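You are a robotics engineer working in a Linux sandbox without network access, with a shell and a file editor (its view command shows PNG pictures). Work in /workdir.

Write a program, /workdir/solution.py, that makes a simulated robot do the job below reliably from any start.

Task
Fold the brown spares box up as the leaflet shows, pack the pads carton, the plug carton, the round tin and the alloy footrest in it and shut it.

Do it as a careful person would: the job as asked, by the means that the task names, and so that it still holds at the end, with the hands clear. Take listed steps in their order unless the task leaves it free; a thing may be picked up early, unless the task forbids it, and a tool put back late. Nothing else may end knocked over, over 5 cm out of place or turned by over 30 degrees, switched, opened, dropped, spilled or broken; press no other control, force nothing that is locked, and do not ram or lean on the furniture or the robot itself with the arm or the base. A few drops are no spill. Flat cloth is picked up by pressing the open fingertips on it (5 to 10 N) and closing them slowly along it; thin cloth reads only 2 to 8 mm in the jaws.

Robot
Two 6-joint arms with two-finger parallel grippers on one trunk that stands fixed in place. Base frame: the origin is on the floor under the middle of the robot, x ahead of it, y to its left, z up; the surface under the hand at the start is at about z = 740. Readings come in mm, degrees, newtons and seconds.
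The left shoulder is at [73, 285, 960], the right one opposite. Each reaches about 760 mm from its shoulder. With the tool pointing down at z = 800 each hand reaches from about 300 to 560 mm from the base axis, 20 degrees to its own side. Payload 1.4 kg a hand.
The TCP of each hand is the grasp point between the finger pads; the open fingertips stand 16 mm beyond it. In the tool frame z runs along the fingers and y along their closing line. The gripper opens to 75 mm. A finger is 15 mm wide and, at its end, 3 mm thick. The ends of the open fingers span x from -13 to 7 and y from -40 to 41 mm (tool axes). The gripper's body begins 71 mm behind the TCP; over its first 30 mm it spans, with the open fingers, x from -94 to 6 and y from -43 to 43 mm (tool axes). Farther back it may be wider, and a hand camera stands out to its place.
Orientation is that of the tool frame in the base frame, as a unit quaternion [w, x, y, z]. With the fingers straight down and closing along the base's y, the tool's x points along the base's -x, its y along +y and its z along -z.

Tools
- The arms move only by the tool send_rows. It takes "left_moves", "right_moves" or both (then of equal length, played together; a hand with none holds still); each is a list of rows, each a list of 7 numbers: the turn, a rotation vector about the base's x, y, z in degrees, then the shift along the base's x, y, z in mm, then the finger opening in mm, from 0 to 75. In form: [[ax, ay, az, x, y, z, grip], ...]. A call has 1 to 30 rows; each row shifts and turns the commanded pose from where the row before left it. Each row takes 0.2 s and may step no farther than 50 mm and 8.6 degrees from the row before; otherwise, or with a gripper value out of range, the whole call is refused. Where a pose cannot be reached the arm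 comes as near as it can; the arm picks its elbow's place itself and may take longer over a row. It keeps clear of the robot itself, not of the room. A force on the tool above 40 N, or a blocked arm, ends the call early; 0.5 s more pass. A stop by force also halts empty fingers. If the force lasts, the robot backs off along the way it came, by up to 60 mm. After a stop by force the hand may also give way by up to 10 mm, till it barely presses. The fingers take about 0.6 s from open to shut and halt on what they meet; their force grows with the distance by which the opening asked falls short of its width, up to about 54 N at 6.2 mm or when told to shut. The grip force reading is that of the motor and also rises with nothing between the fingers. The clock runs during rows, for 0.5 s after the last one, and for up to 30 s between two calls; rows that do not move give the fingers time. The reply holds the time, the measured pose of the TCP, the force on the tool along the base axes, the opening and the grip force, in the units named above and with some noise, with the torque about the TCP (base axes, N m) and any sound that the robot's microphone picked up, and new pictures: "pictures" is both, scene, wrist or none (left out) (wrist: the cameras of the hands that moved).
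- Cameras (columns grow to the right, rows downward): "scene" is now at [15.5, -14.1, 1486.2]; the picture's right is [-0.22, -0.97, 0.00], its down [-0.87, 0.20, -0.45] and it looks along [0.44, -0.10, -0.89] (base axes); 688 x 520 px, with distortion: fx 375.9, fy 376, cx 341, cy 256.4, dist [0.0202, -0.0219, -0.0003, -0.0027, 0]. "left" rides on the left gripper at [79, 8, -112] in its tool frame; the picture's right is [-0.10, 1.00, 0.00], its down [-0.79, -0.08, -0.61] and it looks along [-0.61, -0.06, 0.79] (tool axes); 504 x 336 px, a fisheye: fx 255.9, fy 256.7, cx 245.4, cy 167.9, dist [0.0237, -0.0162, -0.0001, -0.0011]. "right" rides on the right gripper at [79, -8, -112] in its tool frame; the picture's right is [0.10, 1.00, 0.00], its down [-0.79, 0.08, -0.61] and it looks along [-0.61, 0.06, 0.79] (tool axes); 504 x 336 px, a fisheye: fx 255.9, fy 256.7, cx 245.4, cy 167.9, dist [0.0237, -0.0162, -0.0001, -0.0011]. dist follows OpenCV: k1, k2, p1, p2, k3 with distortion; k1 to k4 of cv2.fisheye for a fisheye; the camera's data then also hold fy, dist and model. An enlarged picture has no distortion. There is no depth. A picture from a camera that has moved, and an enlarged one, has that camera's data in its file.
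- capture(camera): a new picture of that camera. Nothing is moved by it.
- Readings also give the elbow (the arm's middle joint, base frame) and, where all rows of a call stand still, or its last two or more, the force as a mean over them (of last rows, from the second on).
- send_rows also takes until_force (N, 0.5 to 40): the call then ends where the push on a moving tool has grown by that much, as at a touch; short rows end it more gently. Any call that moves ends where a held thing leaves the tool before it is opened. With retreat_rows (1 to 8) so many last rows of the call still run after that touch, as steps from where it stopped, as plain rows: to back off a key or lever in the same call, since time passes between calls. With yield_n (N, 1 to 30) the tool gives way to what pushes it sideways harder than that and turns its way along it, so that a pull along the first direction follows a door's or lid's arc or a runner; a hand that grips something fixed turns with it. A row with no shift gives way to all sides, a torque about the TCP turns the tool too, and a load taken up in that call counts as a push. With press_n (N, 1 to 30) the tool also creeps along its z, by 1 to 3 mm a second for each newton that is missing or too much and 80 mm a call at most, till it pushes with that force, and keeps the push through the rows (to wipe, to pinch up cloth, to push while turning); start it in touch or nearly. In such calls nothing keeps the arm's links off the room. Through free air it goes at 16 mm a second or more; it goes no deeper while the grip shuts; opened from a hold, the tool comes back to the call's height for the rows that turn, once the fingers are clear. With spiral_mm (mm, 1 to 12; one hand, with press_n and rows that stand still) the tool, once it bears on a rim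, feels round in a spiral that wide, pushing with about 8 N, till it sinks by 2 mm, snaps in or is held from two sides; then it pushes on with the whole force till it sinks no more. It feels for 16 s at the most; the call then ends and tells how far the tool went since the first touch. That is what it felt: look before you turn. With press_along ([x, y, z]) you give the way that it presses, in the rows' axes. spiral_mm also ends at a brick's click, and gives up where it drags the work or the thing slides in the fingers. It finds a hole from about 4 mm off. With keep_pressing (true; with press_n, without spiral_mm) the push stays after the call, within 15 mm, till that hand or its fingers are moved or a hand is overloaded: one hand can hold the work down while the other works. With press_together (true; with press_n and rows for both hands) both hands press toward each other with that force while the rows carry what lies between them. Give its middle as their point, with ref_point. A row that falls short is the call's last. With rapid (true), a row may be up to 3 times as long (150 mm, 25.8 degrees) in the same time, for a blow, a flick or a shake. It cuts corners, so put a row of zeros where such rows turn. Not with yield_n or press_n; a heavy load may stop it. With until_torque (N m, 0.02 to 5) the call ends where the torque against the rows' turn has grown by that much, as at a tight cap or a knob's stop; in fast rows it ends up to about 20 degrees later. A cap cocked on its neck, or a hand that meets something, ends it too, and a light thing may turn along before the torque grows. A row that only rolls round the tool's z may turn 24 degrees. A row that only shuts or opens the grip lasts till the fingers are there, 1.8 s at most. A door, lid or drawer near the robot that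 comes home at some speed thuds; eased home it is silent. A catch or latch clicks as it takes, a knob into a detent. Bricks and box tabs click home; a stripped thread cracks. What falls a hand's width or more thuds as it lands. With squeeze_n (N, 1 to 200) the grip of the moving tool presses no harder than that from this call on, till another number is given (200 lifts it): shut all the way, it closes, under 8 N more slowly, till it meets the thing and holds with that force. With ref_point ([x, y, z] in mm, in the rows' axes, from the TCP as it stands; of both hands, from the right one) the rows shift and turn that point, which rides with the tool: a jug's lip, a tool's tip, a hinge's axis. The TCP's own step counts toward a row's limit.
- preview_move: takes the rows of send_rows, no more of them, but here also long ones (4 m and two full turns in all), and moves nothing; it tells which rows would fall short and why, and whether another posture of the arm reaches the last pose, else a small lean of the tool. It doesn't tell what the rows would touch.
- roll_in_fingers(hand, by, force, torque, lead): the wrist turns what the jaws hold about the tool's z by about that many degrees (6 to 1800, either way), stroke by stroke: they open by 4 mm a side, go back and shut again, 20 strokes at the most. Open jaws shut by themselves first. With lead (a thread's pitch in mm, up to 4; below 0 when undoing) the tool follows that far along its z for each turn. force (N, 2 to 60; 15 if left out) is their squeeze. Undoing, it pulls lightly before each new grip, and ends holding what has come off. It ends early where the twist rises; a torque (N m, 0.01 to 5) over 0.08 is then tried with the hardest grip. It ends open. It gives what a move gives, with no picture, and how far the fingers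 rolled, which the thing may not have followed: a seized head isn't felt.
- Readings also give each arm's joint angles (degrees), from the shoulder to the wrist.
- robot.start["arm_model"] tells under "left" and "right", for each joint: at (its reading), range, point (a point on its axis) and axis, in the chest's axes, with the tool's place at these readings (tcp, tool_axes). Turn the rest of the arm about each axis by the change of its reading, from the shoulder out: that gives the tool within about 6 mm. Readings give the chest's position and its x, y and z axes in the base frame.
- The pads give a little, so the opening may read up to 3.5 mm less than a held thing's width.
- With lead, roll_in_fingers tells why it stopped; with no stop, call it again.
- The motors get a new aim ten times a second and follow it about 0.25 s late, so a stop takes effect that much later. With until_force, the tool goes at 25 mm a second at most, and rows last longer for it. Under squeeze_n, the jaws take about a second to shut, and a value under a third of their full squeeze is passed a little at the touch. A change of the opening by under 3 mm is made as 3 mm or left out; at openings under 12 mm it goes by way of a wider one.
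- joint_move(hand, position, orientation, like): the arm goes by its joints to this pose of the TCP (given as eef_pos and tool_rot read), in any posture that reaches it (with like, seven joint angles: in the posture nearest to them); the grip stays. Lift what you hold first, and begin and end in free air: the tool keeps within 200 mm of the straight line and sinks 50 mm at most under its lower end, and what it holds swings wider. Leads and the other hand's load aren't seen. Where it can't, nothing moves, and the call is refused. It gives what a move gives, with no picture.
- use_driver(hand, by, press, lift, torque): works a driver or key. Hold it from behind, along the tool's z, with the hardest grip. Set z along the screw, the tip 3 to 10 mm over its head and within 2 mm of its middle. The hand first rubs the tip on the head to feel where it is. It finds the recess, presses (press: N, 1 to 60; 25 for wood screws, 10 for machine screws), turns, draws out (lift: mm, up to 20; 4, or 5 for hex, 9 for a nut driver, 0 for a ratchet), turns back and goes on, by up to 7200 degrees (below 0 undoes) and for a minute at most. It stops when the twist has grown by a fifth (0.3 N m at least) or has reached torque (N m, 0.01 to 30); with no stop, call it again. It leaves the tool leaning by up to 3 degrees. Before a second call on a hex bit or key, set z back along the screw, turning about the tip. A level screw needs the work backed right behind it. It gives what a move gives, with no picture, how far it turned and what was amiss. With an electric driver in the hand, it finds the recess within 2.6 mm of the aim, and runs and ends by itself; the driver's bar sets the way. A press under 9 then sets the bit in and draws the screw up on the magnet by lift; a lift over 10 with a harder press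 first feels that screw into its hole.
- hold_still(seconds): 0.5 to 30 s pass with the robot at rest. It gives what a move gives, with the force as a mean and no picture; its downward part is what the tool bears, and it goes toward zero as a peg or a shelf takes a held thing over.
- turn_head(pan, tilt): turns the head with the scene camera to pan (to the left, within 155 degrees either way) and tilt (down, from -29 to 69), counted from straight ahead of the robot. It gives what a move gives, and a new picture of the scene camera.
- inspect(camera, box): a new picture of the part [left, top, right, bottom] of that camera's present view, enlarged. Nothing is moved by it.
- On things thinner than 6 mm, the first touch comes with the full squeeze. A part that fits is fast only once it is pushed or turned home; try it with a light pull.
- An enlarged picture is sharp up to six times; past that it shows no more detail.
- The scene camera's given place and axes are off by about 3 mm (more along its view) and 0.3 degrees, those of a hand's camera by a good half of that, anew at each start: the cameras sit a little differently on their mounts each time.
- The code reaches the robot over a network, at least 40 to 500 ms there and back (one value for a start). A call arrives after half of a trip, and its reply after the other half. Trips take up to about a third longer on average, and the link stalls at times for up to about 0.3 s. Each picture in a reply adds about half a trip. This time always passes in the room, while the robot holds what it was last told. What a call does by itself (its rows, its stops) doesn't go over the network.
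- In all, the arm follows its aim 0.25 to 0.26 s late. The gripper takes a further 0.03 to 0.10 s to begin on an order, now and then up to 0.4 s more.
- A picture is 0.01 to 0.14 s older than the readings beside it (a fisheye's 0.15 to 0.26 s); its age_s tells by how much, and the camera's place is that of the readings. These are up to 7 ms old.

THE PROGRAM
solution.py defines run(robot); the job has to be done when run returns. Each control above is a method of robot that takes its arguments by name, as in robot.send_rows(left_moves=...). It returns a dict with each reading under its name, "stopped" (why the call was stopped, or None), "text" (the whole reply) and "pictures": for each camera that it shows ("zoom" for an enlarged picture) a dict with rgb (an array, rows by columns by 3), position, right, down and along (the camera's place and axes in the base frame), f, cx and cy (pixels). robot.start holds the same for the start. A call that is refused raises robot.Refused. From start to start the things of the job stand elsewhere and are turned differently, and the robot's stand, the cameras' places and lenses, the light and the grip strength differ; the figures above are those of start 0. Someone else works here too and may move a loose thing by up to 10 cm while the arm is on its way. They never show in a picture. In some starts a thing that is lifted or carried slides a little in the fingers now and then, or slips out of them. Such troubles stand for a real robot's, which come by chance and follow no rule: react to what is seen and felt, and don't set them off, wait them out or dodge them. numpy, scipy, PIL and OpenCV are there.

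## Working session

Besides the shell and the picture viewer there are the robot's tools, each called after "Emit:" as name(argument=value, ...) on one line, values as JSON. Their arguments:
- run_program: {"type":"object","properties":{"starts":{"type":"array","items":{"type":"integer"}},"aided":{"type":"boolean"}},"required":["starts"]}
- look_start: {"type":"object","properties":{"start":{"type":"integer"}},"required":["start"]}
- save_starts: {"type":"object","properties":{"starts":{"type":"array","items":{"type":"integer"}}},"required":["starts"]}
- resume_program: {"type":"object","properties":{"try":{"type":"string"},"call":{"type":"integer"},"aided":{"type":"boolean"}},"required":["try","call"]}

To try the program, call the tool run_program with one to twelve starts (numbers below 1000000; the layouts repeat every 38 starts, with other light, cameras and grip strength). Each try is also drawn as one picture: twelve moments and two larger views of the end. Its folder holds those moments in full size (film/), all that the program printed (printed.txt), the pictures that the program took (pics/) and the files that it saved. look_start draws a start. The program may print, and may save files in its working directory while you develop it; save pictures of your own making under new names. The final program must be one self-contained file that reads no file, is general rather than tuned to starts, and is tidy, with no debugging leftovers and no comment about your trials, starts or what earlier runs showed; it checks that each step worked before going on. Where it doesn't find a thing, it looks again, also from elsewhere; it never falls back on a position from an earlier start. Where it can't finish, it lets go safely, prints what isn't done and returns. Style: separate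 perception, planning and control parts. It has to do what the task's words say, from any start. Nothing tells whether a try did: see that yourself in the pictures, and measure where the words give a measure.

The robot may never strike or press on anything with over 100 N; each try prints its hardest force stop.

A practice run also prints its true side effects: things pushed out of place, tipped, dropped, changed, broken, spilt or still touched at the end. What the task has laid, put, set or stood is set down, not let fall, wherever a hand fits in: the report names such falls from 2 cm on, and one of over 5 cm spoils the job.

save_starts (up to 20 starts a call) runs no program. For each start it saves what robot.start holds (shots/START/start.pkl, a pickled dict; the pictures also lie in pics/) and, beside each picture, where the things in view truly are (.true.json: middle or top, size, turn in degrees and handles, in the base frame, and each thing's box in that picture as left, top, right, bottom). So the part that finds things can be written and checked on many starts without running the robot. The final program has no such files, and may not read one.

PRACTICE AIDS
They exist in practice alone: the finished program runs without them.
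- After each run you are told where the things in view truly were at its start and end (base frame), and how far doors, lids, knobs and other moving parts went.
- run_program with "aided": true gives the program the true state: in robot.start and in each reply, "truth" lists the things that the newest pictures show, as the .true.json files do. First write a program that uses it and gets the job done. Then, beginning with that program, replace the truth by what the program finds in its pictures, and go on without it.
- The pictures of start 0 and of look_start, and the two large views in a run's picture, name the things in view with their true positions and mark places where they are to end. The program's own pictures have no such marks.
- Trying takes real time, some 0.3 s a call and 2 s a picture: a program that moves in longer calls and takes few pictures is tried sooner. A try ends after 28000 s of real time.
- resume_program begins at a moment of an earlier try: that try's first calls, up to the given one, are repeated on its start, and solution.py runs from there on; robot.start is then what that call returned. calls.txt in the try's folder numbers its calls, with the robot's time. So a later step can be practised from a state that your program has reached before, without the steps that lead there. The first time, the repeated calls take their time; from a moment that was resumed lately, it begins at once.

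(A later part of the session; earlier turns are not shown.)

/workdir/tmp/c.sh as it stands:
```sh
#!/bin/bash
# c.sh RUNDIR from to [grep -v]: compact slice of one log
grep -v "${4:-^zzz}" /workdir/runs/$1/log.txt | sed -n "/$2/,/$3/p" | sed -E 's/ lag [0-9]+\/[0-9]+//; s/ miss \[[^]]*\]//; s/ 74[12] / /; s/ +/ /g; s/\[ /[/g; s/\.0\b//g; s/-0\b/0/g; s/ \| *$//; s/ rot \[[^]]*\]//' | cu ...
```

```bash
cd /workdir && ls runs | tail -40 | tr '\n' ' '; echo; cat tmp/rolls.py; python3 tmp/rolls.py "05[4567]" | cut -c1-220; for s in 056_start23 056_start1; do echo == $s; tmp/c.sh $s "roll the front" "CHECKPOINT 8" "look" | head -50; done
```

```text
054_start28 054_start3 054_start30 054_start33 054_start34 054_start9 055_start0 055_start1 055_start11 055_start15 055_start18 055_start23 055_start28 055_start34 055_start35 055_start9 056_start0 056_start1 056_start11 056_start12 056_start17 056_start23 056_start24 056_start28 056_start3 056_start9 057_start0 057_start1 057_start11 057_start12 057_start17 057_start23 057_start24 057_start28 057_start3 057_start9 058_start23 059_start23 060_start23 061_start23 
import re,sys,glob
for f in sorted(glob.glob('/workdir/runs/%s_start*/log.txt'%sys.argv[1])):
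    S={}; out=[]; mx=0; at=None
    for l in open(f):
        for k,v in re.findall(r'(\w+)=(-?\d+)',l): S[k]=int(v)
        st=lambda:'n%d/%d f%d/%d F%d t%d i%d'%tuple(S.get(k,0) for k in('near','near_front','far','far_front','front','top','inner'))
        if 'STEP roll' in l: out.append('start '+st())
        if ' risen' in l: out.append('\n    risen '+st()); mx=0
        m=re.search(r'follow.* F \[ *(-?\d+) +(-?\d+) +(-?\d+)',l)
        if m and int(m[3])>mx: mx=int(m[3]); at=st()
        m=re.search(r'rolled z (\d+)',l)
        if m: out.append('| max %d @%s z%s'%(mx,at,m[1])); mx=0
        m=re.search(r'squeezed r g ([\d.]+).*tip \[([^\]]*)\]',l)
        if m: out.append('| sq g%s z%s t%d'%(m[1],m[2].split()[-1],S.get('top',0)))
        if 'click' in l and out: out.append('CLICK')
        if 'CHECKPOINT 8' in l: out.append('OK'); break
    if out: print(f.split('/')[3],' '.join(out))
055_start1 start n81/75 f84/75 F0 t1 i46 
    risen n76/82 f78/83 F66 t1 i49 
    risen n79/84 f84/85 F67 t4 i59 | sq g9.2 z11 t59 
    risen n81/80 f84/83 F54 t37 i66
055_start11 start n81/76 f84/75 F0 t1 i46 
    risen n77/81 f78/82 F62 t2 i50 
    risen n78/86 f81/86 F74 t2 i51 
    risen n78/85 f83/86 F71 t12 i66
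055_start28 start n81/76 f84/75 F0 t1 i46 
    risen n77/80 f78/81 F59 t2 i52 | sq g11.1 z30 t48 CLICK OK
055_start34 start n82/76 f83/76 F0 t7 i40 
    risen n77/82 f78/82 F64 t10 i43 | sq g9.9 z25 t56 CLICK OK
055_start9 start n81/76 f83/75 F0 t1 i46 
    risen n77/82 f77/82 F64 t2 i49 | sq g10.4 z22 t56 
    risen n81/85 f81/85 F70 t37 i66 
    risen n80/80 f81/80 F54 t37 i65
056_start1 start n81/76 f84/74 F0 t0 i46 
    risen n78/82 f78/82 F65 t2 i48 | max 30 @n81/99 f80/97 F92 t10 i90 z30 | sq g9.6 z6 t59 
    risen n81/95 f82/82 F86 t35 i64 | max 7 @n85/89 f86/82 F88 t45 i105 z23 | sq g8.6 z7 t61 CLICK OK
056_start12 start n81/76 f84/75 F0 t1 i47 
    risen n80/76 f82/78 F31 t3 i55 | max 3 @n80/76 f82/78 F16 t3 i49 z18 | sq g8.4 z4 t7 
    risen n76/82 f79/83 F66 t1 i54 | max 25 @n82/91 f81/91 F91 t14 i107 z35 | sq g10.1 z21 t57 CLICK OK
056_start23 start n84/76 f84/75 F0 t1 i56 
    risen n79/80 f84/83 F54 t5 i76 | max 14 @n92/133 f84/89 F84 t8 i100 z71 | max 14 @n84/87 f84/86 F68 t8 i102 z72 | max 15 @n84/86 f84/86 F67 t8 i102 z71 
    risen n80/92 f84/93 F91 t2 i59 | max 5 @n80/118 f84/143 F94 t2 i59 z34 | sq g8.0 z25 t3 
    risen n77/89 f82/90 F89 t2 i65 | max 25 @n82/91 f82/92 F89 t17 i106 z35 | sq g9.7 z22 t57 CLICK OK
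056_start24 start n82/76 f84/75 F0 t2 i51 
    risen n82/76 f82/75 F34 t8 i85 | max 5 @n82/76 f82/75 F28 t8 i99 z23 | sq g8.6 z6 t22 
    risen n65/85 f84/79 F6 t9 i110 | max 2 @n65/79 f84/79 F6 t9 i91 z19 | sq g8.2 z7 t9 
    risen n65/79 f84/70 F10 t8 i91 | max 4 @n65/79 f84/70 F0 t8 i100 z19 | sq g9.4 z1 t8
057_start1 start n81/75 f83/74 F0 t1 i46 
    risen n77/85 f78/86 F75 t1 i47 | max 9 @n75/84 f78/85 F74 t-1 i43 z31 | sq g8.9 z34 t-2
057_start11 start n82/75 f83/75 F0 t1 i46 
    risen n77/85 f78/85 F74 t1 i46 | max 2 @n77/80 f78/81 F60 t1 i48 z34 | sq g9.8 z31 t-2 
    risen n69/79 f82/85 F64 t0 i77 | max 16 @n90/148 f82/88 F84 t-7 i110 z35 | sq g52.5 z32 t-4
057_start12 start n82/75 f84/75 F0 t1 i45 
    risen n77/85 f84/87 F74 t1 i46 | max 10 @n77/88 f84/86 F70 t8 i91 z33 | sq g9.2 z32 t-2
057_start17 start n81/75 f83/75 F0 t1 i46 
    risen n76/85 f81/86 F76 t-1 i46 | max 10 @n76/90 f81/85 F75 t8 i86 z31 | sq g10.6 z31 t-1 
    risen n71/95 f78/86 F76 t9 i80 | max 32 @n78/118 f78/100 F92 t12 i78 z53 | max 30 @n81/99 f80/91 F91 t7 i99 z48 | max 11 @n83/97 f83/98 F86 t12 i94 z23 | sq g9.9 z16 t56 
    risen n83/89 f85/84 F88 t32 i81 | max 4 @n86/89 f85/84 F85 t32 i92 z21 | sq g8.2 z13 t57 CLICK OK
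057_start23 start n61/-7 f84/74 F0 t3 i42 
    risen n61/-7 f82/87 F78 t1 i44 | max 10 @n61/-7 f82/90 F70 t9 i96 z33 | sq g52.9 z30 t9
057_start24 start n82/75 f84/74 F0 t1 i53 
    risen n76/85 f80/86 F76 t-2 i51 | max 12 @n78/110 f80/87 F77 t5 i97 z36 | sq g53.3 z33 t5
057_start28 start n80/75 f84/75 F0 t1 i54 
    risen n76/84 f78/85 F73 t1 i54 | max 10 @n76/108 f78/93 F77 t4 i96 z34 | sq g53.1 z32 t4
057_start9 start n81/76 f83/75 F0 t1 i46 
    risen n77/87 f77/87 F80 t-1 i44 | max 16 @n77/100 f77/99 F76 t6 i94 z38 | sq g53.3 z35 t6
== 056_start23
STEP roll the front wall and lock it 762.8
[772.7] hold l g 0 gF 44 tip [-39 35 2] off [-4 -7 -1] F [-2 4 24]
[780.7] risen r g 0 gF 44 tip [21 -43 64] off [-2 2 1] F [0 -3 -4] | inner=76 top=5 near_back=95 near_front=80 front=54 near=79 far_front=83 
[782.3] follow [0 0 0] r g 36.3 gF 0 tip [16 -44 65] off [-2 2 5] F [0 -4 7] | inner=105 top=8 front=40 far_front=80 
[783.9] follow [0 1 -1] r g 39.1 gF 0 tip [-6 -43 71] off [-5 2 15] F [0 -7 8] | near_front=108 near=81 front=60 far_front=93 
[785.5] follow [1 4 -7] r g 38.9 gF 0 tip [-6 -43 71] off [-5 2 14] F [-1 -8 11]
[787.3] follow [1 4 -7] r g 35.5 gF 0 tip [-29 -44 68] off [-16 1 13] F [-5 -4 12] | inner=100 near_front=133 near=92 front=84 far_front=89 
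[788.8] follow [2 0 -8] r g 35.3 gF 0 tip [-28 -43 67] off [-15 2 13] F [-1 -2 14]
[788.8] rolled z 71 r g 35.3 gF 0 tip [-28 -43 67] off [-15 2 13] F [-1 -2 14]
[792.6] follow [0 0 0] r g 38 gF 0 tip [-13 -44 73] off [-11 1 16] F [-1 -3 11] | inner=102 near_front=87 near=84 front=68 far_front=86 
[794.1] follow [1 -1 -4] r g 37.8 gF 0 tip [-12 -44 72] off [-11 1 15] F [-2 -3 14]
[795.9] follow [1 -1 -7] r g 37.8 gF 0 tip [-24 -44 68] off [-11 1 13] F [-2 -3 13] | near_front=101 near=86 front=79 far_front=100 far=86 
[797.5] follow [2 -1 -8] r g 37.8 gF 0 tip [-24 -44 68] off [-11 1 13] F [-3 -3 14]
[797.5] rolled z 72 r g 37.8 gF 0 tip [-24 -44 68] off [-11 1 13] F [-3 -3 14]
[801.3] follow [0 0 0] r g 38 gF 0 tip [-11 -44 72] off [-10 1 15] F [1 -2 10] | near_front=86 near=84 front=67 far_front=86 far=84 
[802.8] follow [1 0 -4] r g 37.8 gF 0 tip [-12 -44 71] off [-10 1 15] F [-1 -3 15]
[804.7] follow [1 -1 -7] r g 37.8 gF 0 tip [-27 -44 68] off [-14 1 13] F [-3 -3 12] | near_front=106 near=88 front=82 far_front=104 far=88 
[806.3] follow [2 -2 -7] r g 37.8 gF 0 tip [-27 -43 67] off [-14 2 13] F [-1 -1 15]
[806.3] rolled z 71 r g 37.8 gF 0 tip [-27 -43 67] off [-14 2 13] F [-1 -1 15]
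[813.9] front | inner=59 near=82 top=2 near_front=80 front=45 far=84 far_front=81 
 overhang 74.6
TROUBLE the front wall has not locked
[843] hold l g 0 gF 44 tip [-39 37 2] off [-4 -5 -1] F [-4 4 24]
[851.2] risen r g 0 gF 44 tip [34 -44 48] off [13 1 -14] F [0 -7 -8] | near_front=92 front=91 near=80 far_front=93 
[852.7] follow [0 0 0] r g 35.5 gF 0 tip [41 -46 35] off [26 -1 -21] F [-2 -12 5] | near_front=118 front=94 far_back=95 far_front=143 
[854.3] follow [0 7 1] r g 35.1 gF 0 tip [37 -47 36] off [22 -2 -21] F [1 -17 2] | (382 21 1 0) near_front=120 near=78 far_front=149 
[854.3] rolled z 34 r g 35.1 gF 0 tip [37 -47 36] off [22 -2 -21] F [1 -17 2]
[862.8] squeezed r g 8 gF 0 tip [45 -51 25] off [50 -6 3] F [3 -4 13] | (381 23 0 0) near_front=111 top=3 near_back=94 near=74 far_back=93 far_front=147 
[866.8] palm 0/9 z 80 r g 0 gF 0 tip [45 -60 45] off [0 -9 19] F [-12 -4 7] | near_front=97 front=91 inner=66 far_front=98 
[868.4] palm 6/9 z 78 r g 0 gF 0 tip [44 -60 51] off [0 -10 25] F [-8 -3 14] | inner=69 
[870] palm 14/9 z 77 r g 0 gF 0 tip [42 -61 51] off [-2 -10 25] F [0 0 21] | near_front=99 inner=73 near=75 far_front=105 
[871.5] palm 21/9 z 74 r g 0 gF 0 tip [41 -63 48] off [-3 -13 22] F [-6 -2 28] | top=6 near_front=102 inner=76 front=93 far_front=115 far=82 
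[873.4] palm 26/9 z 74 r g 0 gF 0 tip [38 -62 55] off [0 0 0] F [-4 -2 4] | top=8 near=77 STOP row 3 (right hand): blocked (hand on something outside)
[875.9] palm 26/16 z 74 r g 0 gF 0 tip [38 -62 55] off [0 0 0] F [-4 -3 7] | STOP row 8 (right hand): blocked (hand on something outside)
[878.5] palm 26/30 z 74 r g 0 gF 0 tip [37 -61 54] off [0 0 0] F [-3 -2 7] | (383 23 1 0) inner=77 far_front=113 STOP row 8 (right hand): blocked (hand on something outsi
[881.1] palm 26/4 z 74 r g 0 gF 0 tip [38 -60 54] off [0 0 0] F [-3 -2 4] | far_front=110 STOP row 8 (right hand): blocked (hand on something outside)
[883.7] palm 26/22 z 74 r g 0 gF 0 tip [37 -60 54] off [0 0 0] F [-2 -3 6] | STOP row 8 (right hand): blocked (hand on something outside)
[886.4] palm 26/2 z 74 r g 0 gF 0 tip [37 -59 54] off [0 0 0] F [-4 -2 6] | near_front=100 far_front=107 STOP row 8 (right hand): blocked (hand on something outside)
[889] palm 26/45 z 74 r g 0 gF 0 tip [37 -60 54] off [0 0 0] F [-2 -2 6] | near_front=98 top=6 inner=80 far_front=104 STOP row 8 (right hand): blocked (hand on something 
[891.6] palm 26/6 z 74 r g 0 gF 0 tip [36 -59 54] off [0 0 0] F [-3 -2 4] | STOP row 8 (right hand): blocked (hand on something outside)
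[900] front | (384 37 1 0) inner=60 top=2 near_front=81 front=60 far_front=88 
 overhang 67.6
TROUBLE the front wall has not locked
[929] hold l g 0 gF 45 tip [-37 39 2] off [-2 -3 -1] F [-5 3 25] | front=55 
[935] risen r g 66.1 gF 0 tip [-22 -45 58] off [-4 1 -2] F [-3 -4 -3] | near_front=89 inner=65 front=89 far_front=90 
[937.6] follow [0 0 0] r g 37.2 gF 6 tip [-17 -46 50] off [-2 -1 0] F [-4 -6 14] | top=4 inner=91 
[939.4] follow [0 0 0] r g 36.1 gF 0 tip [-16 -46 46] off [-1 -1 1] F [-3 -6 19] | near_front=91 top=8 inner=96 near=80 far_front=92 
[940.9] follow [0 0 -1] r g 33.4 gF 0 tip [-15 -47 42] off [-1 -2 4] F [0 -4 24] | top=12 inner=103 
[942.5] follow [1 0 -3] r g 33.4 gF 1 tip [-15 -47 36] off [-1 -2 -1] F [2 -2 25] | top=17 inner=106 near=82 
[944.6] follow [1 0 -3] r g 30.2 gF 12 tip [-13 -47 30] off [1 -2 -1] F [1 -1 23] | inner=113 top=22 near=84 far=84 
== 056_start1
STEP roll the front wall and lock it 788.1
[796.4] hold l g 0 gF 42 tip [-40 41 -5] off [-5 -1 -8] F [-1 5 23] | near_back=88 
[802.8] risen r g 0 gF 41 tip [24 -47 65] off [-1 -2 1] F [1 -3 -4] | inner=48 near_back=86 top=2 near_front=82 front=65 near=78 far_front=82 far=78 
[804] follow [0 0 0] r g 36.6 gF 0 tip [19 -44 63] off [-3 1 1] F [1 -2 4] | top=4 inner=64 front=67 
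[805.2] follow [0 0 0] r g 36.6 gF 0 tip [-3 -46 61] off [-3 -1 1] F [0 -1 -2] | top=6 near_front=87 inner=75 front=80 far_front=87 
[806.6] follow [0 -1 0] r g 36.6 gF 1 tip [-15 -46 54] off [-2 -1 -1] F [-5 -3 5] | near_front=99 inner=82 front=92 far_front=97 
[808] follow [0 -1 0] r g 36.6 gF 0 tip [-13 -46 55] off [1 -1 5] F [-3 -6 12] | top=8 
[809.1] follow [0 1 -2] r g 36.6 gF 1 tip [-14 -46 54] off [1 -1 4] F [-3 -7 14]
[810.5] follow [1 2 -4] r g 36.3 gF 0 tip [-13 -46 55] off [2 -1 10] F [0 -7 22] | top=10 inner=84 near=80 
[811.7] follow [1 2 -8] r g 36.3 gF 0 tip [-13 -46 54] off [2 -1 9] F [1 -6 26] | inner=86 far=80 
[812.9] follow [1 2 -8] r g 33 gF 0 tip [-13 -48 50] off [1 -3 13] F [0 -6 30] | inner=90 near=81 
[814.1] follow [1 2 -8] r g 33 gF 0 tip [-12 -48 48] off [2 -3 11] F [0 -5 29] | inner=95 
[816] follow [1 2 -8] r g 29.7 gF 18 tip [-13 -47 34] off [1 -2 3] F [2 -2 24] | near_front=91 inner=115 top=22 near=84 far_front=91 far=84 
[817.2] follow [1 2 -8] r g 30.4 gF 8 tip [-13 -47 25] off [1 -2 -6] F [2 -2 20] | top=31 
[817.2] rolled z 30 r g 30.4 gF 8 tip [-13 -47 25] off [1 -2 -6] F [2 -2 20]
[821.5] squeezed r g 9.6 gF 5 tip [-3 -46 6] off [2 -1 -16] F [3 4 4] | inner=120 top=59 near=88 far=88 
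[824.2] palm 0/9 z 67 r g 8.6 gF 30 tip [-1 -43 7] off [3 2 -1] F [-12 -7 2] | (379 22 1 0) 
[825.4] palm 6/9 z 68 r g 8.9 gF 32 tip [4 -32 7] off [8 13 0] F [-14 -9 10] | (386 19 4 0) 
[826.6] palm 14/9 z 69 r g 9.2 gF 32 tip [5 -31 7] off [9 14 -1] F [-14 -8 20] | (388 18 743 5 1) inner=118 top=62 
[827.8] palm 21/9 z 68 r g 9.2 gF 33 tip [6 -32 5] off [10 13 -3] F [-14 -8 26] | inner=116 top=64 
[829.3] palm 26/9 z 66 r g 9.2 gF 33 tip [6 -28 9] off [0 0 0] F [-2 -2 4] | inner=113 top=66 STOP row 3 (right hand): blocked
[831.6] palm 26/16 z 66 r g 9.2 gF 32 tip [6 -28 9] off [0 0 0] F [0 -2 4] | STOP row 8 (right hand): blocked
[833.9] palm 26/30 z 66 r g 9.2 gF 32 tip [4 -28 9] off [0 0 0] F [0 0 4] | (391 20 743 5 1) STOP row 8 (right hand): blocked
[836.1] palm 26/4 z 67 r g 8.9 gF 31 tip [3 -27 10] off [0 0 0] F [0 -1 3] | STOP row 8 (right hand): blocked
[838.3] palm 26/22 z 67 r g 8.9 gF 32 tip [2 -27 10] off [0 0 0] F [0 -1 5] | STOP row 8 (right hand): blocked
[840.6] palm 26/2 z 67 r g 8.9 gF 32 tip [1 -27 10] off [0 0 0] F [-1 0 4] | (393 22 744 3 2) inner=112 top=68 STOP row 8 (right hand): blocked
[842.9] palm 26/45 z 67 r g 8.9 gF 39 tip [-1 -27 10] off [0 0 0] F [-1 0 5] | STOP row 8 (right hand): blocked
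[845.1] palm 26/6 z 67 r g 8.6 gF 38 tip [-4 -27 10] off [0 0 0] F [0 0 4] | (396 25 744 1 1) STOP row 8 (right hand): blocked
[851.5] front | (367 15 2 0) inner=70 near_front=80 top=39 front=52 near=81 far_back=93 far_front=82 far=84 
 overhang 59.6
TROUBLE the front wall has not locked
[873.8] hold l g 0 gF 42 tip [-40 41 -5] off [-5 -1 -8] F [1 5 23]
[878.5] risen r g 66.3 gF 2 tip [-14 -54 53] off [4 -9 -8] F [1 -6 -4] | near_front=95 top=35 inner=64 front=86 far=82 
[882.6] follow [0 0 0] r g 34.3 gF 3 tip [-8 -54 40] off [7 -9 -10] F [3 1 3] | near_front=89 top=31 inner=94 front=88 near=83 
[883.8] follow [1 0 2] r g 34.3 gF 3 tip [-8 -54 40] off [7 -9 -10] F [4 0 0] | top=33 
[885.7] follow [1 0 4] r g 35 gF 3 tip [-8 -53 35] off [7 -8 -10] F [-5 -4 4] | inner=96 top=36 far=84 
[886.9] follow [1 0 5] r g 34.6 gF 2 tip [-7 -52 34] off [7 -7 -10] F [-5 -6 2]
[888.5] follow [2 0 7] r g 32.3 gF 4 tip [-6 -51 31] off [8 -6 -6] F [-5 -4 6] | inner=101 top=40 near=85 
[889.7] follow [2 1 6] r g 32 gF 2 tip [-6 -51 29] off [8 -6 -8] F [-6 -5 5] | top=42 
[890.9] follow [2 1 6] r g 28.4 gF 3 tip [-5 -51 27] off [9 -6 -4] F [-6 -6 7] | inner=105 top=45 far=86 
[892.1] follow [2 2 4] r g 28.4 gF 3 tip [-5 -50 21] off [9 -5 -10] F [-4 -6 6] | front=90 top=48 
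[892.1] rolled z 23 r g 28.4 gF 3 tip [-5 -50 21] off [9 -5 -10] F [-4 -6 6]
[899.3] squeezed r g 8.6 gF 54 tip [3 -52 7] off [8 -7 -15] F [-3 -5 -4] | inner=119 top=61 near=88 far=88 
[901.9] palm 0/9 z 67 r g 9.2 gF 9 tip [6 -52 8] off [4 0 0] F [-10 -6 1]
[903.1] palm 6/9 z 67 r g 9.6 gF 10 tip [9 -49 13] off [7 2 5] F [-11 -6 10] | (371 12 5 0) inner=116 top=64 
[904.3] palm 14/9 z 68 r g 9.9 gF 11 tip [9 -50 13] off [8 1 5] F [-11 -5 18] | inner=109 top=71 
 SOUND heard: click, click
[905.5] palm 21/9 z 68 r g 9.9 gF 11 tip [10 -51 13] off [8 1 4] F [-8 -2 27] | inner=101 top=80 
[912.8] front | top=78 
 overhang 0
```

```bash
cd /workdir && cat lib/b_model.py | sed -n 1,162p
```

```text
# ======================================================================
# The blank. Box frame: origin under the floor's middle, y towards the lid
# ======================================================================

CARD = 2.8


class Panel:
    """A rigid panel of the flat blank; a positive fold lifts it off the bench."""

    def __init__(self, parent, outline, outward=(0, 0), offset=0.0):
        self.parent = parent
        self.outline = np.array(outline, float)
        self.outward = vec(*outward, 0)
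        self.hinge = self.outward * offset + Z * CARD / 2
        self.axis = np.cross(self.outward, Z)
        self.depth = (self.outline @ self.outward[:2]).max() - offset


def symmetric(half):
    return list(half) + [(-x, y) for x, y in reversed(half)]


def make_panels():
    """The panels of the flat blank; each outline's last edge is its own crease."""
    panels = {
        "floor": Panel(None, symmetric([(91.5, -86.6), (91.5, 86.6)])),
        "front": Panel("floor", symmetric([(91.5, -86.6), (91.5, -89.5), (93.2, -95), (93.2, -139.7)]),
                       (0, -1), 86.6),
        "top": Panel("front", symmetric([(89.2, -139.7), (89.0, -146.4)]), (0, -1), 139.7),
        "inner": Panel("top", symmetric([(89.0, -146.4), (86.6, -197.3), (68.8, -197.3), (66.8, -200.2),
                                         (35.2, -200.2), (33.2, -197.3)]), (0, -1), 146.4),
        "back": Panel("floor", symmetric([(91.5, 86.6), (91.5, 139.6)]), (0, 1), 86.6),
        "lid": Panel("back", symmetric([(87.4, 139.6), (87.4, 145.7), (87.4, 294.5), (87.4, 302.0)]),
                     (0, 1), 139.6),
        "flap": Panel("lid", symmetric([(82.3, 302.0), (70.8, 346.0)]), (0, 1), 302.0),
    }
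    for name, s in (("near", -1), ("far", 1)):
        panels[name] = Panel("floor", [(s * 91.5, -83.3), (s * 144.4, -83.3), (s * 144.4, 83.3), (s * 91.5, 83.3)],
                             (s, 0), 91.5)
        for end, e in (("front", -1), ("back", 1)):
            ear = [(94.6, 83.3), (94.6, 142.8), (132.5, 142.8), (142.3, 123.4), (142.3, 83.3)]
            panels[name + "_" + end] = Panel(name, [(s * x, e * y) for x, y in ear], (0, e), 83.3)
        wing = [(87.4, 145.7), (96, 147.5), (106, 154), (114.5, 163.5), (122.5, 176.5), (132, 195), (132, 276),
                (87.4, 294.5)]
        panels[name + "_wing"] = Panel("lid", [(s * x, y) for x, y in wing], (s, 0), 87.4)
    return panels


PANELS = make_panels()
SLOTS = [np.array([(s * 32.7, -77.5), (s * 69, -77.5), (s * 69, -82.2), (s * 32.7, -82.2)], float) for s in (-1, 1)]


class Box:
    """Where the blank lies (x, y, yaw) and how far each crease is folded."""

    def __init__(self, x, y, yaw, **folds):
        self.state = dict({name: 0.0 for name in PANELS}, x=x, y=y, yaw=yaw, z=0.0, roll=0.0, pitch=0.0)
        self.state.update(folds)

    def changed(self, **values):
        return Box(**dict(self.state, **values))

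    def __getitem__(self, key):
        return self.state[key]

    @property
    def pose(self):
        s = self.state
        return frame(turn(Z, s["yaw"]) @ turn(vec(s["roll"], s["pitch"], 0)), (s["x"], s["y"], TABLE_Z + s["z"]))

    def frames(self):
        """For each panel the motion from the flat blank's coordinates into the world."""
        frames = {}
        for name, panel in PANELS.items():
            if panel.parent is None:
                frames[name] = self.pose
            else:
                frames[name] = frames[panel.parent] @ about(panel.hinge, panel.axis, self.state[name])
        return frames

    def slabs(self, names=PANELS):
        """The panels as convex point sets in the world."""
        frames = self.frames()
        return [apply(frames[n], [(x, y, z) for x, y in PANELS[n].outline for z in (0, CARD)]) for n in names]

    def holds(self, point):
        """Whether the point lies over the floor, within the walls."""
        return bool(np.all(np.abs(apply(inverse(self.pose), point)[..., :2]) < (88, 82)))


def carried(name):
    """A panel and all those that hang on it."""
    return [name] + [n for child, panel in PANELS.items() if panel.parent == name for n in carried(child)]


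# ======================================================================
# The things to pack, and the leaflet
# ======================================================================

def rectangle(x0, x1, y0, y1):
    return np.array([(x0, y0), (x1, y0), (x1, y1), (x0, y1)], float)


def circle(radius, x=0.0):
    return np.array([(x + radius * cosd(a), radius * sind(a)) for a in range(0, 360, 15)])


def sides(loop):
    return list(zip(loop, np.roll(loop, -1, 0)))


class Kind:
    """What a thing looks like from above, x along its length: its edges and printed lines, the patch in which it has
    its own shade, and the height at which these lie."""

    def __init__(self, name, size, level, lines, shade=None, patch=None):
        self.name, self.size, self.level, self.round = name, vec(*size), level, size[0] == size[1]
        self.lines, self.shade, self.patch = np.array(lines, float), shade, patch


BAND = np.array([(-41, -8), (41, 5.5), (41, 12.5), (-41, -1)])
PADS = Kind("pads carton", (82, 48, 21), 21, sides(rectangle(-40.5, 40.5, -23.8, 23.8)) + sides(BAND)[::2], "red", BAND)
PLUG = Kind("plug carton", (85, 26, 20), 20,
            sides(rectangle(-42.5, 42.5, -13, 13)) + [((-25.3, -13), (-25.3, 13)), ((-20, 3), (36, 3))],
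            "yellow", rectangle(-42.5, -25.3, -13, 13))
TIN = Kind("round tin", (48, 48, 20), 20, sides(circle(24)) + sides(circle(19.3)) + sides(circle(16.3)))
FOOTREST = Kind("alloy footrest", (96, 20, 20), 18,
                sides(rectangle(-48, -29.5, -9.5, 9.5)) + sides(circle(3.8, -38.7))
                + [((x, -5), (x, 5)) for x in np.arange(-26, 47, 3.0)], "ribbed", rectangle(-28, 47, -10, 10))
KINDS = {kind.name: kind for kind in (PADS, PLUG, TIN, FOOTREST)}


class Thing:
    """One of the things to pack, as it lies on the bench or in the box."""

    def __init__(self, kind, x, y, yaw, floor=0.0):
        self.kind, self.place, self.yaw = kind, vec(x, y, TABLE_Z + floor), yaw

    @property
    def pose(self):
        return frame(turn(Z, self.yaw), self.place)

    def turned(self, yaw):
        return Thing(self.kind, *self.place[:2], yaw, self.place[2] - TABLE_Z)

    def hull(self, beside=0.0):
        """As a convex point set, with this much more room on the sides that the jaws take it by."""
        x, y, height = self.kind.size * (0.5, 0.5, 1) + (beside / 2, beside, 0)
        outline = circle(y)[::2] if self.kind.round else rectangle(-x, x, -y, y)
        return apply(self.pose, [(*point, z) for point in outline for z in (0, height)])

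    def off(self, other):
        """By how many mm it lies off another place, counting its turn at its ends."""
        swing = 0 if self.kind.round else sind(self.yaw - other.yaw) * self.kind.size[0] / 2
        return np.linalg.norm((self.place - other.place)[:2]) + abs(swing)


LEAFLET_WIDTH = 420.0
LEAFLET = np.array(corners((0, 185), (-210, 210), (0,)) + corners((92,), (-210, 210), (265,)), float)
```

```bash
cd /workdir && for d in runs/05[567]_start*; do if grep -q "palm" $d/log.txt; then echo == $d; grep -E "squeezed|palm (0|6|14|21)/9|palm 26/(9|4|2) |click| hem " $d/log.txt | sed -E 's/ lag [0-9]+\/[0-9]+//; s/ 74[12] / /; s/ +/ /g; s/\[ /[/g; s/\.0\b//g; s/ rot \[[^]]*\]//; s/(near|far)[a-z_]*=-?[0-9]+ ?//g; s/^\[[0-9.]+\] //' | cut -c1-130 | awk '/squeezed/{skip=($0 ~ /g 5[0-9]/ || $0 ~ /tip \[[0-9][0-9] /)} !skip' ; fi; done | head -150
```

```text
== runs/055_start1
squeezed r g 9.2 gF 7 tip [-8 -49 11] off [3 -4 -11] F [-1 -1 -2] | inner=121 top=59 
== runs/055_start28
squeezed r g 11.1 gF 16 tip [-12 -46 30] off [0 -1 8] F [2 1 18] | top=48 inner=123 
 SOUND heard: click, click
== runs/055_start34
squeezed r g 9.9 gF 6 tip [-9 -47 25] off [0 0 0] F [-1 -0 2] | inner=121 top=56 STOP row 3 (right hand): the held thing left the 
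 SOUND heard: click, click
== runs/055_start9
squeezed r g 10.4 gF 6 tip [-8 -46 22] off [3 -2 0] F [1 0 10] | inner=121 top=56 
== runs/056_start1
squeezed r g 9.6 gF 5 tip [-3 -46 6] off [2 -1 -16] F [3 4 4] | inner=120 top=59 
palm 0/9 z 67 r g 8.6 gF 30 tip [-1 -43 7] off [3 2 -1] F [-12 -7 2] | (379 22 1 0) 
palm 6/9 z 68 r g 8.9 gF 32 tip [4 -32 7] off [8 13 -0] F [-14 -9 10] | (386 19 4 0) 
palm 14/9 z 69 r g 9.2 gF 32 tip [5 -31 7] off [9 14 -1] F [-14 -8 20] | (388 18 743 5 1) inner=118 top=62 
palm 21/9 z 68 r g 9.2 gF 33 tip [6 -32 5] off [10 13 -3] F [-14 -8 26] | inner=116 top=64 
palm 26/9 z 66 r g 9.2 gF 33 tip [6 -28 9] off [0 0 0] F [-2 -2 4] | inner=113 top=66 STOP row 3 (right hand): blocked
palm 26/4 z 67 r g 8.9 gF 31 tip [3 -27 10] off [0 0 0] F [0 -1 3] | STOP row 8 (right hand): blocked
palm 26/2 z 67 r g 8.9 gF 32 tip [1 -27 10] off [0 0 0] F [-1 0 4] | (393 22 744 3 2) inner=112 top=68 STOP row 8 (right hand): bl
squeezed r g 8.6 gF 54 tip [3 -52 7] off [8 -7 -15] F [-3 -5 -4] | inner=119 top=61 
palm 0/9 z 67 r g 9.2 gF 9 tip [6 -52 8] off [4 -0 -0] F [-10 -6 1] | 
palm 6/9 z 67 r g 9.6 gF 10 tip [9 -49 13] off [7 2 5] F [-11 -6 10] | (371 12 5 0) inner=116 top=64 
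palm 14/9 z 68 r g 9.9 gF 11 tip [9 -50 13] off [8 1 5] F [-11 -5 18] | inner=109 top=71 
 SOUND heard: click, click
palm 21/9 z 68 r g 9.9 gF 11 tip [10 -51 13] off [8 1 4] F [-8 -2 27] | inner=101 top=80 
hem 4 r g 30 gF 0 tip [-2 -76 58] off [-2 7 2] F [2 3 10] | 
hem 20 r g 30 gF 0 tip [-5 -78 55] off [-5 5 -1] F [-0 2 24] | top=80 
hem 33 r g 30 gF 0 tip [-7 -79 48] off [-7 4 -8] F [-1 0 34] | top=90 inner=90 
hem | 
== runs/056_start12
squeezed r g 8.4 gF 2 tip [-1 -49 4] off [4 -4 -18] F [4 6 4] | inner=84 top=7 front=-0 
palm 0/9 z 71 r g 2.8 gF 10 tip [2 -48 10] off [4 0 5] F [-8 -6 4] | (356 83 3 0) inner=80 front=4 
palm 6/9 z 62 r g 2.8 gF 10 tip [3 -48 8] off [5 1 2] F [-11 -6 10] | inner=86 front=-0 
palm 14/9 z 63 r g 2.8 gF 9 tip [4 -48 8] off [6 0 2] F [-8 -3 18] | (356 82 744 3 2) inner=90 top=2 
palm 21/9 z 63 r g 2.8 gF 10 tip [4 -49 7] off [6 -0 2] F [-7 -2 27] | inner=92 
palm 26/9 z 59 r g 2.8 gF 10 tip [6 -52 4] off [8 -4 -1] F [-8 -2 29] | top=-0 
palm 26/4 z 59 r g 2.8 gF 8 tip [6 -52 4] off [8 -3 -2] F [-1 1 29] | 
palm 26/2 z 59 r g 2.8 gF 7 tip [6 -52 4] off [8 -3 -2] F [-1 2 29] | 
squeezed r g 10.1 gF 8 tip [3 -46 21] off [8 -1 -1] F [2 1 11] | inner=121 top=57 
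palm 0/9 z 67 r g 9.8 gF 6 tip [7 -46 24] off [5 -0 1] F [-11 -5 2] | (371 35 2 0) top=59 
palm 6/9 z 67 r g 9.5 gF 6 tip [8 -47 30] off [6 -1 7] F [-13 -6 11] | inner=119 
palm 14/9 z 68 r g 9.8 gF 6 tip [9 -47 30] off [7 -2 7] F [-8 -3 18] | top=67 inner=113 
 SOUND heard: click, click
palm 21/9 z 67 r g 9.8 gF 7 tip [9 -49 30] off [8 -3 6] F [-6 -2 25] | top=81 inner=100 
hem 4 r g 30 gF 0 tip [-3 -82 56] off [-3 1 0] F [-3 -2 9] | 
hem 20 r g 30 gF 0 tip [-5 -83 53] off [-5 -0 -3] F [-1 0 25] | top=83 inner=96 
hem 33 r g 30 gF 0 tip [-4 -82 55] off [0 0 0] F [0 0 5] | top=89 inner=90 STOP row 5 (right hand): blocked (hand on something out
hem | (372 33 3 0) 
== runs/056_start23
squeezed r g 9.7 gF 9 tip [-4 -48 22] off [1 -3 0] F [1 -1 14] | inner=121 top=57 
palm 0/9 z 63 r g 8.8 gF 11 tip [0 -48 22] off [5 -1 -2] F [-15 -8 4] | (387 36 2 0) inner=119 top=60 
palm 6/9 z 63 r g 9.2 gF 13 tip [5 -40 22] off [10 7 -2] F [-9 -6 10] | (392 32 4 0) 
palm 14/9 z 64 r g 9.4 gF 12 tip [6 -40 22] off [11 7 -2] F [-1 -0 19] | inner=112 top=68 
 SOUND heard: click, click
palm 21/9 z 63 r g 9.7 gF 13 tip [6 -41 21] off [11 6 -3] F [-10 -6 28] | top=81 inner=100 
hem 4 r g 30 gF 0 tip [-1 -81 53] off [-1 2 -3] F [-0 1 11] | 
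hem 20 r g 29.8 gF 0 tip [-4 -81 49] off [-4 2 -7] F [-1 0 26] | top=84 inner=95 
hem 33 r g 30 gF 0 tip [-2 -80 53] off [0 0 0] F [-0 2 5] | top=89 inner=90 STOP row 5 (right hand): blocked (hand on something ou
hem | 
== runs/056_start24
squeezed r g 8.6 gF 0 tip [3 -50 6] off [8 -5 -16] F [2 4 4] | front=6 inner=154 top=22 
palm 0/9 z 72 r g 2.9 gF 8 tip [-1 -55 14] off [-3 -6 7] F [-11 -4 3] | (367 18 0 0) front=10 inner=91 top=6 
palm 6/9 z 68 r g 2.9 gF 8 tip [-0 -63 21] off [-3 -13 13] F [-10 -2 12] | 
palm 14/9 z 64 r g 3 gF 10 tip [1 -67 22] off [-1 -17 14] F [-6 -0 18] | front=7 
palm 21/9 z 63 r g 3 gF 9 tip [2 -69 21] off [-1 -20 14] F [-2 1 25] | front=0 
palm 26/9 z 59 r g 3.2 gF 10 tip [4 -72 18] off [2 -23 10] F [-7 0 30] | 
palm 26/4 z 59 r g 3 gF 8 tip [4 -73 18] off [1 -23 10] F [-4 1 30] | 
palm 26/2 z 59 r g 3.4 gF 6 tip [4 -73 18] off [2 -23 10] F [-3 1 29] | 
squeezed r g 8.2 gF 0 tip [3 -53 7] off [8 -8 -15] F [2 2 -4] | 
palm 0/9 z 68 r g 2.6 gF 9 tip [3 -50 9] off [1 2 0] F [-10 -4 3] | (371 13 2 0) 
palm 6/9 z 64 r g 2.7 gF 10 tip [3 -58 15] off [1 -6 6] F [-8 -2 10] | front=1 
palm 14/9 z 64 r g 2.9 gF 10 tip [3 -59 15] off [2 -7 7] F [-10 -2 19] | 
palm 21/9 z 65 r g 2.9 gF 10 tip [4 -60 15] off [2 -8 6] F [-7 0 25] | 
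palm 26/9 z 60 r g 2.9 gF 10 tip [6 -64 12] off [4 -11 3] F [-7 1 30] | 
palm 26/4 z 60 r g 2.9 gF 8 tip [6 -64 12] off [4 -12 3] F [-5 1 30] | 
palm 26/2 z 60 r g 3 gF 5 tip [6 -64 12] off [4 -12 4] F [-6 0 29] | 
squeezed r g 9.4 gF 0 tip [2 -56 1] off [7 -11 -21] F [4 6 2] | 
palm 0/9 z 66 r g 2.4 gF 12 tip [-0 -61 3] off [-1 -6 1] F [-9 -3 1] | (372 11 3 0) 
palm 6/9 z 60 r g 2.6 gF 10 tip [1 -68 7] off [-0 -13 5] F [-9 -3 9] | front=1 
palm 14/9 z 60 r g 2.7 gF 10 tip [1 -69 8] off [0 -14 6] F [-10 -2 18] | 
palm 21/9 z 61 r g 2.7 gF 10 tip [1 -70 8] off [0 -14 6] F [-7 0 26] | 
palm 26/9 z 56 r g 2.9 gF 11 tip [4 -73 4] off [3 -18 2] F [-8 1 29] | 
palm 26/4 z 56 r g 3 gF 6 tip [4 -73 5] off [3 -18 3] F [-2 4 29] | 
palm 26/2 z 56 r g 3 gF 6 tip [4 -73 5] off [3 -18 3] F [-1 4 28] | 
== runs/057_start1
squeezed r g 8.9 gF 6 tip [-2 -48 34] off [3 -3 8] F [-6 -3 12] | top=-2 front=86 inner=20 
palm 0/9 z 94 r g 10.6 gF 12 tip [32 -50 65] off [35 -2 30] F [-9 -9 10] | (388 14 6 0) inner=73 top=7 front=39 
palm 6/9 z 73 r g 10.6 gF 1 tip [42 -50 50] off [0 0 0] F [8 2 1] | (389 16 6 0) inner=97 front=14 STOP row 3 (right hand): F 40 N
== runs/057_start11
squeezed r g 9.8 gF 12 tip [1 -50 31] off [6 -5 5] F [0 4 10] | top=-2 front=85 inner=22 
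palm 0/9 z 84 r g 9.8 gF 12 tip [38 -54 54] off [37 -5 22] F [-10 -11 9] | (382 23 7 0) inner=81 top=7 front=29 
palm 6/9 z 56 r g 9.8 gF 10 tip [37 -57 35] off [37 -8 3] F [-9 -10 9] | inner=113 front=2 top=10 
palm 14/9 z 55 r g 10.5 gF 13 tip [34 -58 34] off [34 -9 1] F [-11 -11 16] | inner=116 
palm 21/9 z 41 r g 0 gF 42 tip [16 -67 32] off [0 0 0] F [2 2 4] | inner=146 front=13 top=8 STOP row 3 (right hand): F 40 N
palm 26/9 z 44 r g 0 gF 41 tip [13 -69 27] off [13 -20 -6] F [4 2 18] | 
palm 26/4 z 44 r g 0 gF 41 tip [13 -69 27] off [13 -20 -5] F [-2 -2 20] | 
palm 26/2 z 44 r g 0 gF 42 tip [13 -69 27] off [13 -20 -5] F [-2 -1 19] | 
== runs/057_start12
squeezed r g 9.2 gF 2 tip [1 -47 32] off [6 -2 6] F [2 1 8] | top=-2 front=84 inner=21 
palm 0/9 z 98 r g 9 gF 14 tip [36 -50 68] off [35 -3 34] F [-11 -9 10] | (388 17 8 0) inner=66 top=5 front=43 
palm 6/9 z 59 r g 9 gF 0 tip [49 -50 36] off [0 0 0] F [9 4 0] | (390 19 8 0) inner=109 front=-0 top=7 STOP row 3 (right hand): F 
== runs/057_start17
squeezed r g 10.6 gF 14 tip [7 -48 31] off [12 -3 5] F [2 2 7] | top=-1 front=84 inner=24 
palm 0/9 z 100 r g 8.6 gF 14 tip [37 -50 67] off [31 -3 35] F [-13 -10 11] | (394 16 7 0) inner=57 top=4 front=51 
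palm 6/9 z 66 r g 10.9 gF 9 tip [47 -52 41] off [41 -5 10] F [-21 -17 13] | inner=99 top=10 front=14 
palm 14/9 z 64 r g 9.9 gF 3 tip [51 -49 41] off [0 0 0] F [0 -1 1] | (396 18 8 0) top=9 front=10 STOP row 3 (right hand): F 40 N
palm 21/9 z 57 r g 6.9 gF 8 tip [38 -51 29] off [31 -4 -3] F [-19 -17 27] | (408 32 4 0) inner=111 top=2 front=-0 
palm 26/9 z 54 r g 7.3 gF 10 tip [36 -48 32] off [0 0 0] F [-2 -2 5] | (411 35 3 0) STOP row 2 (right hand): F 41 N
palm 26/4 z 51 r g 9.6 gF 6 tip [21 -47 22] off [15 -0 -10] F [-6 -8 29] | (420 46 1 0) inner=115 
palm 26/2 z 39 r g 18.5 gF 11 tip [6 -58 17] off [-0 -11 -15] F [5 1 21] | (416 43 0 0) inner=143 top=2 
squeezed r g 9.9 gF 8 tip [-2 -49 16] off [3 -4 -10] F [4 3 -1] | inner=122 top=56 
palm 0/9 z 63 r g 9.2 gF 5 tip [-1 -53 16] off [2 -5 -1] F [-10 -5 -0] | top=58 
palm 6/9 z 63 r g 9.2 gF 6 tip [1 -53 22] off [3 -5 5] F [-9 -2 9] | (384 22 4 0) inner=120 
palm 14/9 z 63 r g 8.6 gF 31 tip [2 -52 20] off [5 -3 3] F [-11 -4 17] | 
palm 21/9 z 64 r g 8.6 gF 32 tip [2 -52 19] off [5 -3 2] F [-10 -4 25] | (386 21 5 0) top=60 
palm 26/9 z 59 r g 8.6 gF 32 tip [5 -53 15] off [8 -5 -2] F [-11 -4 28] | inner=118 
palm 26/4 z 59 r g 8.9 gF 33 tip [6 -53 15] off [9 -4 -2] F [-7 -0 28] | 
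palm 26/2 z 59 r g 8.6 gF 33 tip [6 -52 15] off [9 -4 -2] F [-7 -1 28] | 
squeezed r g 8.2 gF 53 tip [2 -51 13] off [7 -6 -13] F [-1 -1 -6] | front=90 inner=122 top=57 
palm 0/9 z 63 r g 8.9 gF 11 tip [4 -52 14] off [2 -2 -3] F [-11 -6 -0] | (388 15 5 0) inner=120 top=60 
palm 6/9 z 63 r g 9.2 gF 12 tip [8 -47 17] off [6 3 0] F [-12 -6 8] | (392 13 7 0) 
palm 14/9 z 64 r g 9.2 gF 11 tip [8 -48 18] off [7 2 1] F [-8 -3 17] | 
palm 21/9 z 64 r g 8.9 gF 12 tip [9 -49 17] off [7 1 0] F [-6 -2 23] | inner=118 top=62 
palm 26/9 z 59 r g 9.2 gF 12 tip [10 -53 14] off [9 -3 -3] F [-9 -2 27] | inner=112 top=68 
 SOUND heard: click, click
palm 26/4 z 58 r g 9.6 gF 6 tip [10 -53 15] off [9 -2 -2] F [-4 -1 27] | inner=101 top=80 
hem 4 r g 30.4 gF 0 tip [-1 -81 54] off [-1 2 -2] F [-2 0 6] | 
hem 20 r g 30.4 gF 0 tip [-4 -82 51] off [-4 1 -5] F [-1 2 22] | 
hem 33 r g 30.4 gF 0 tip [-7 -83 44] off [-7 -0 -12] F [-1 2 34] | top=81 
hem | inner=99 
```

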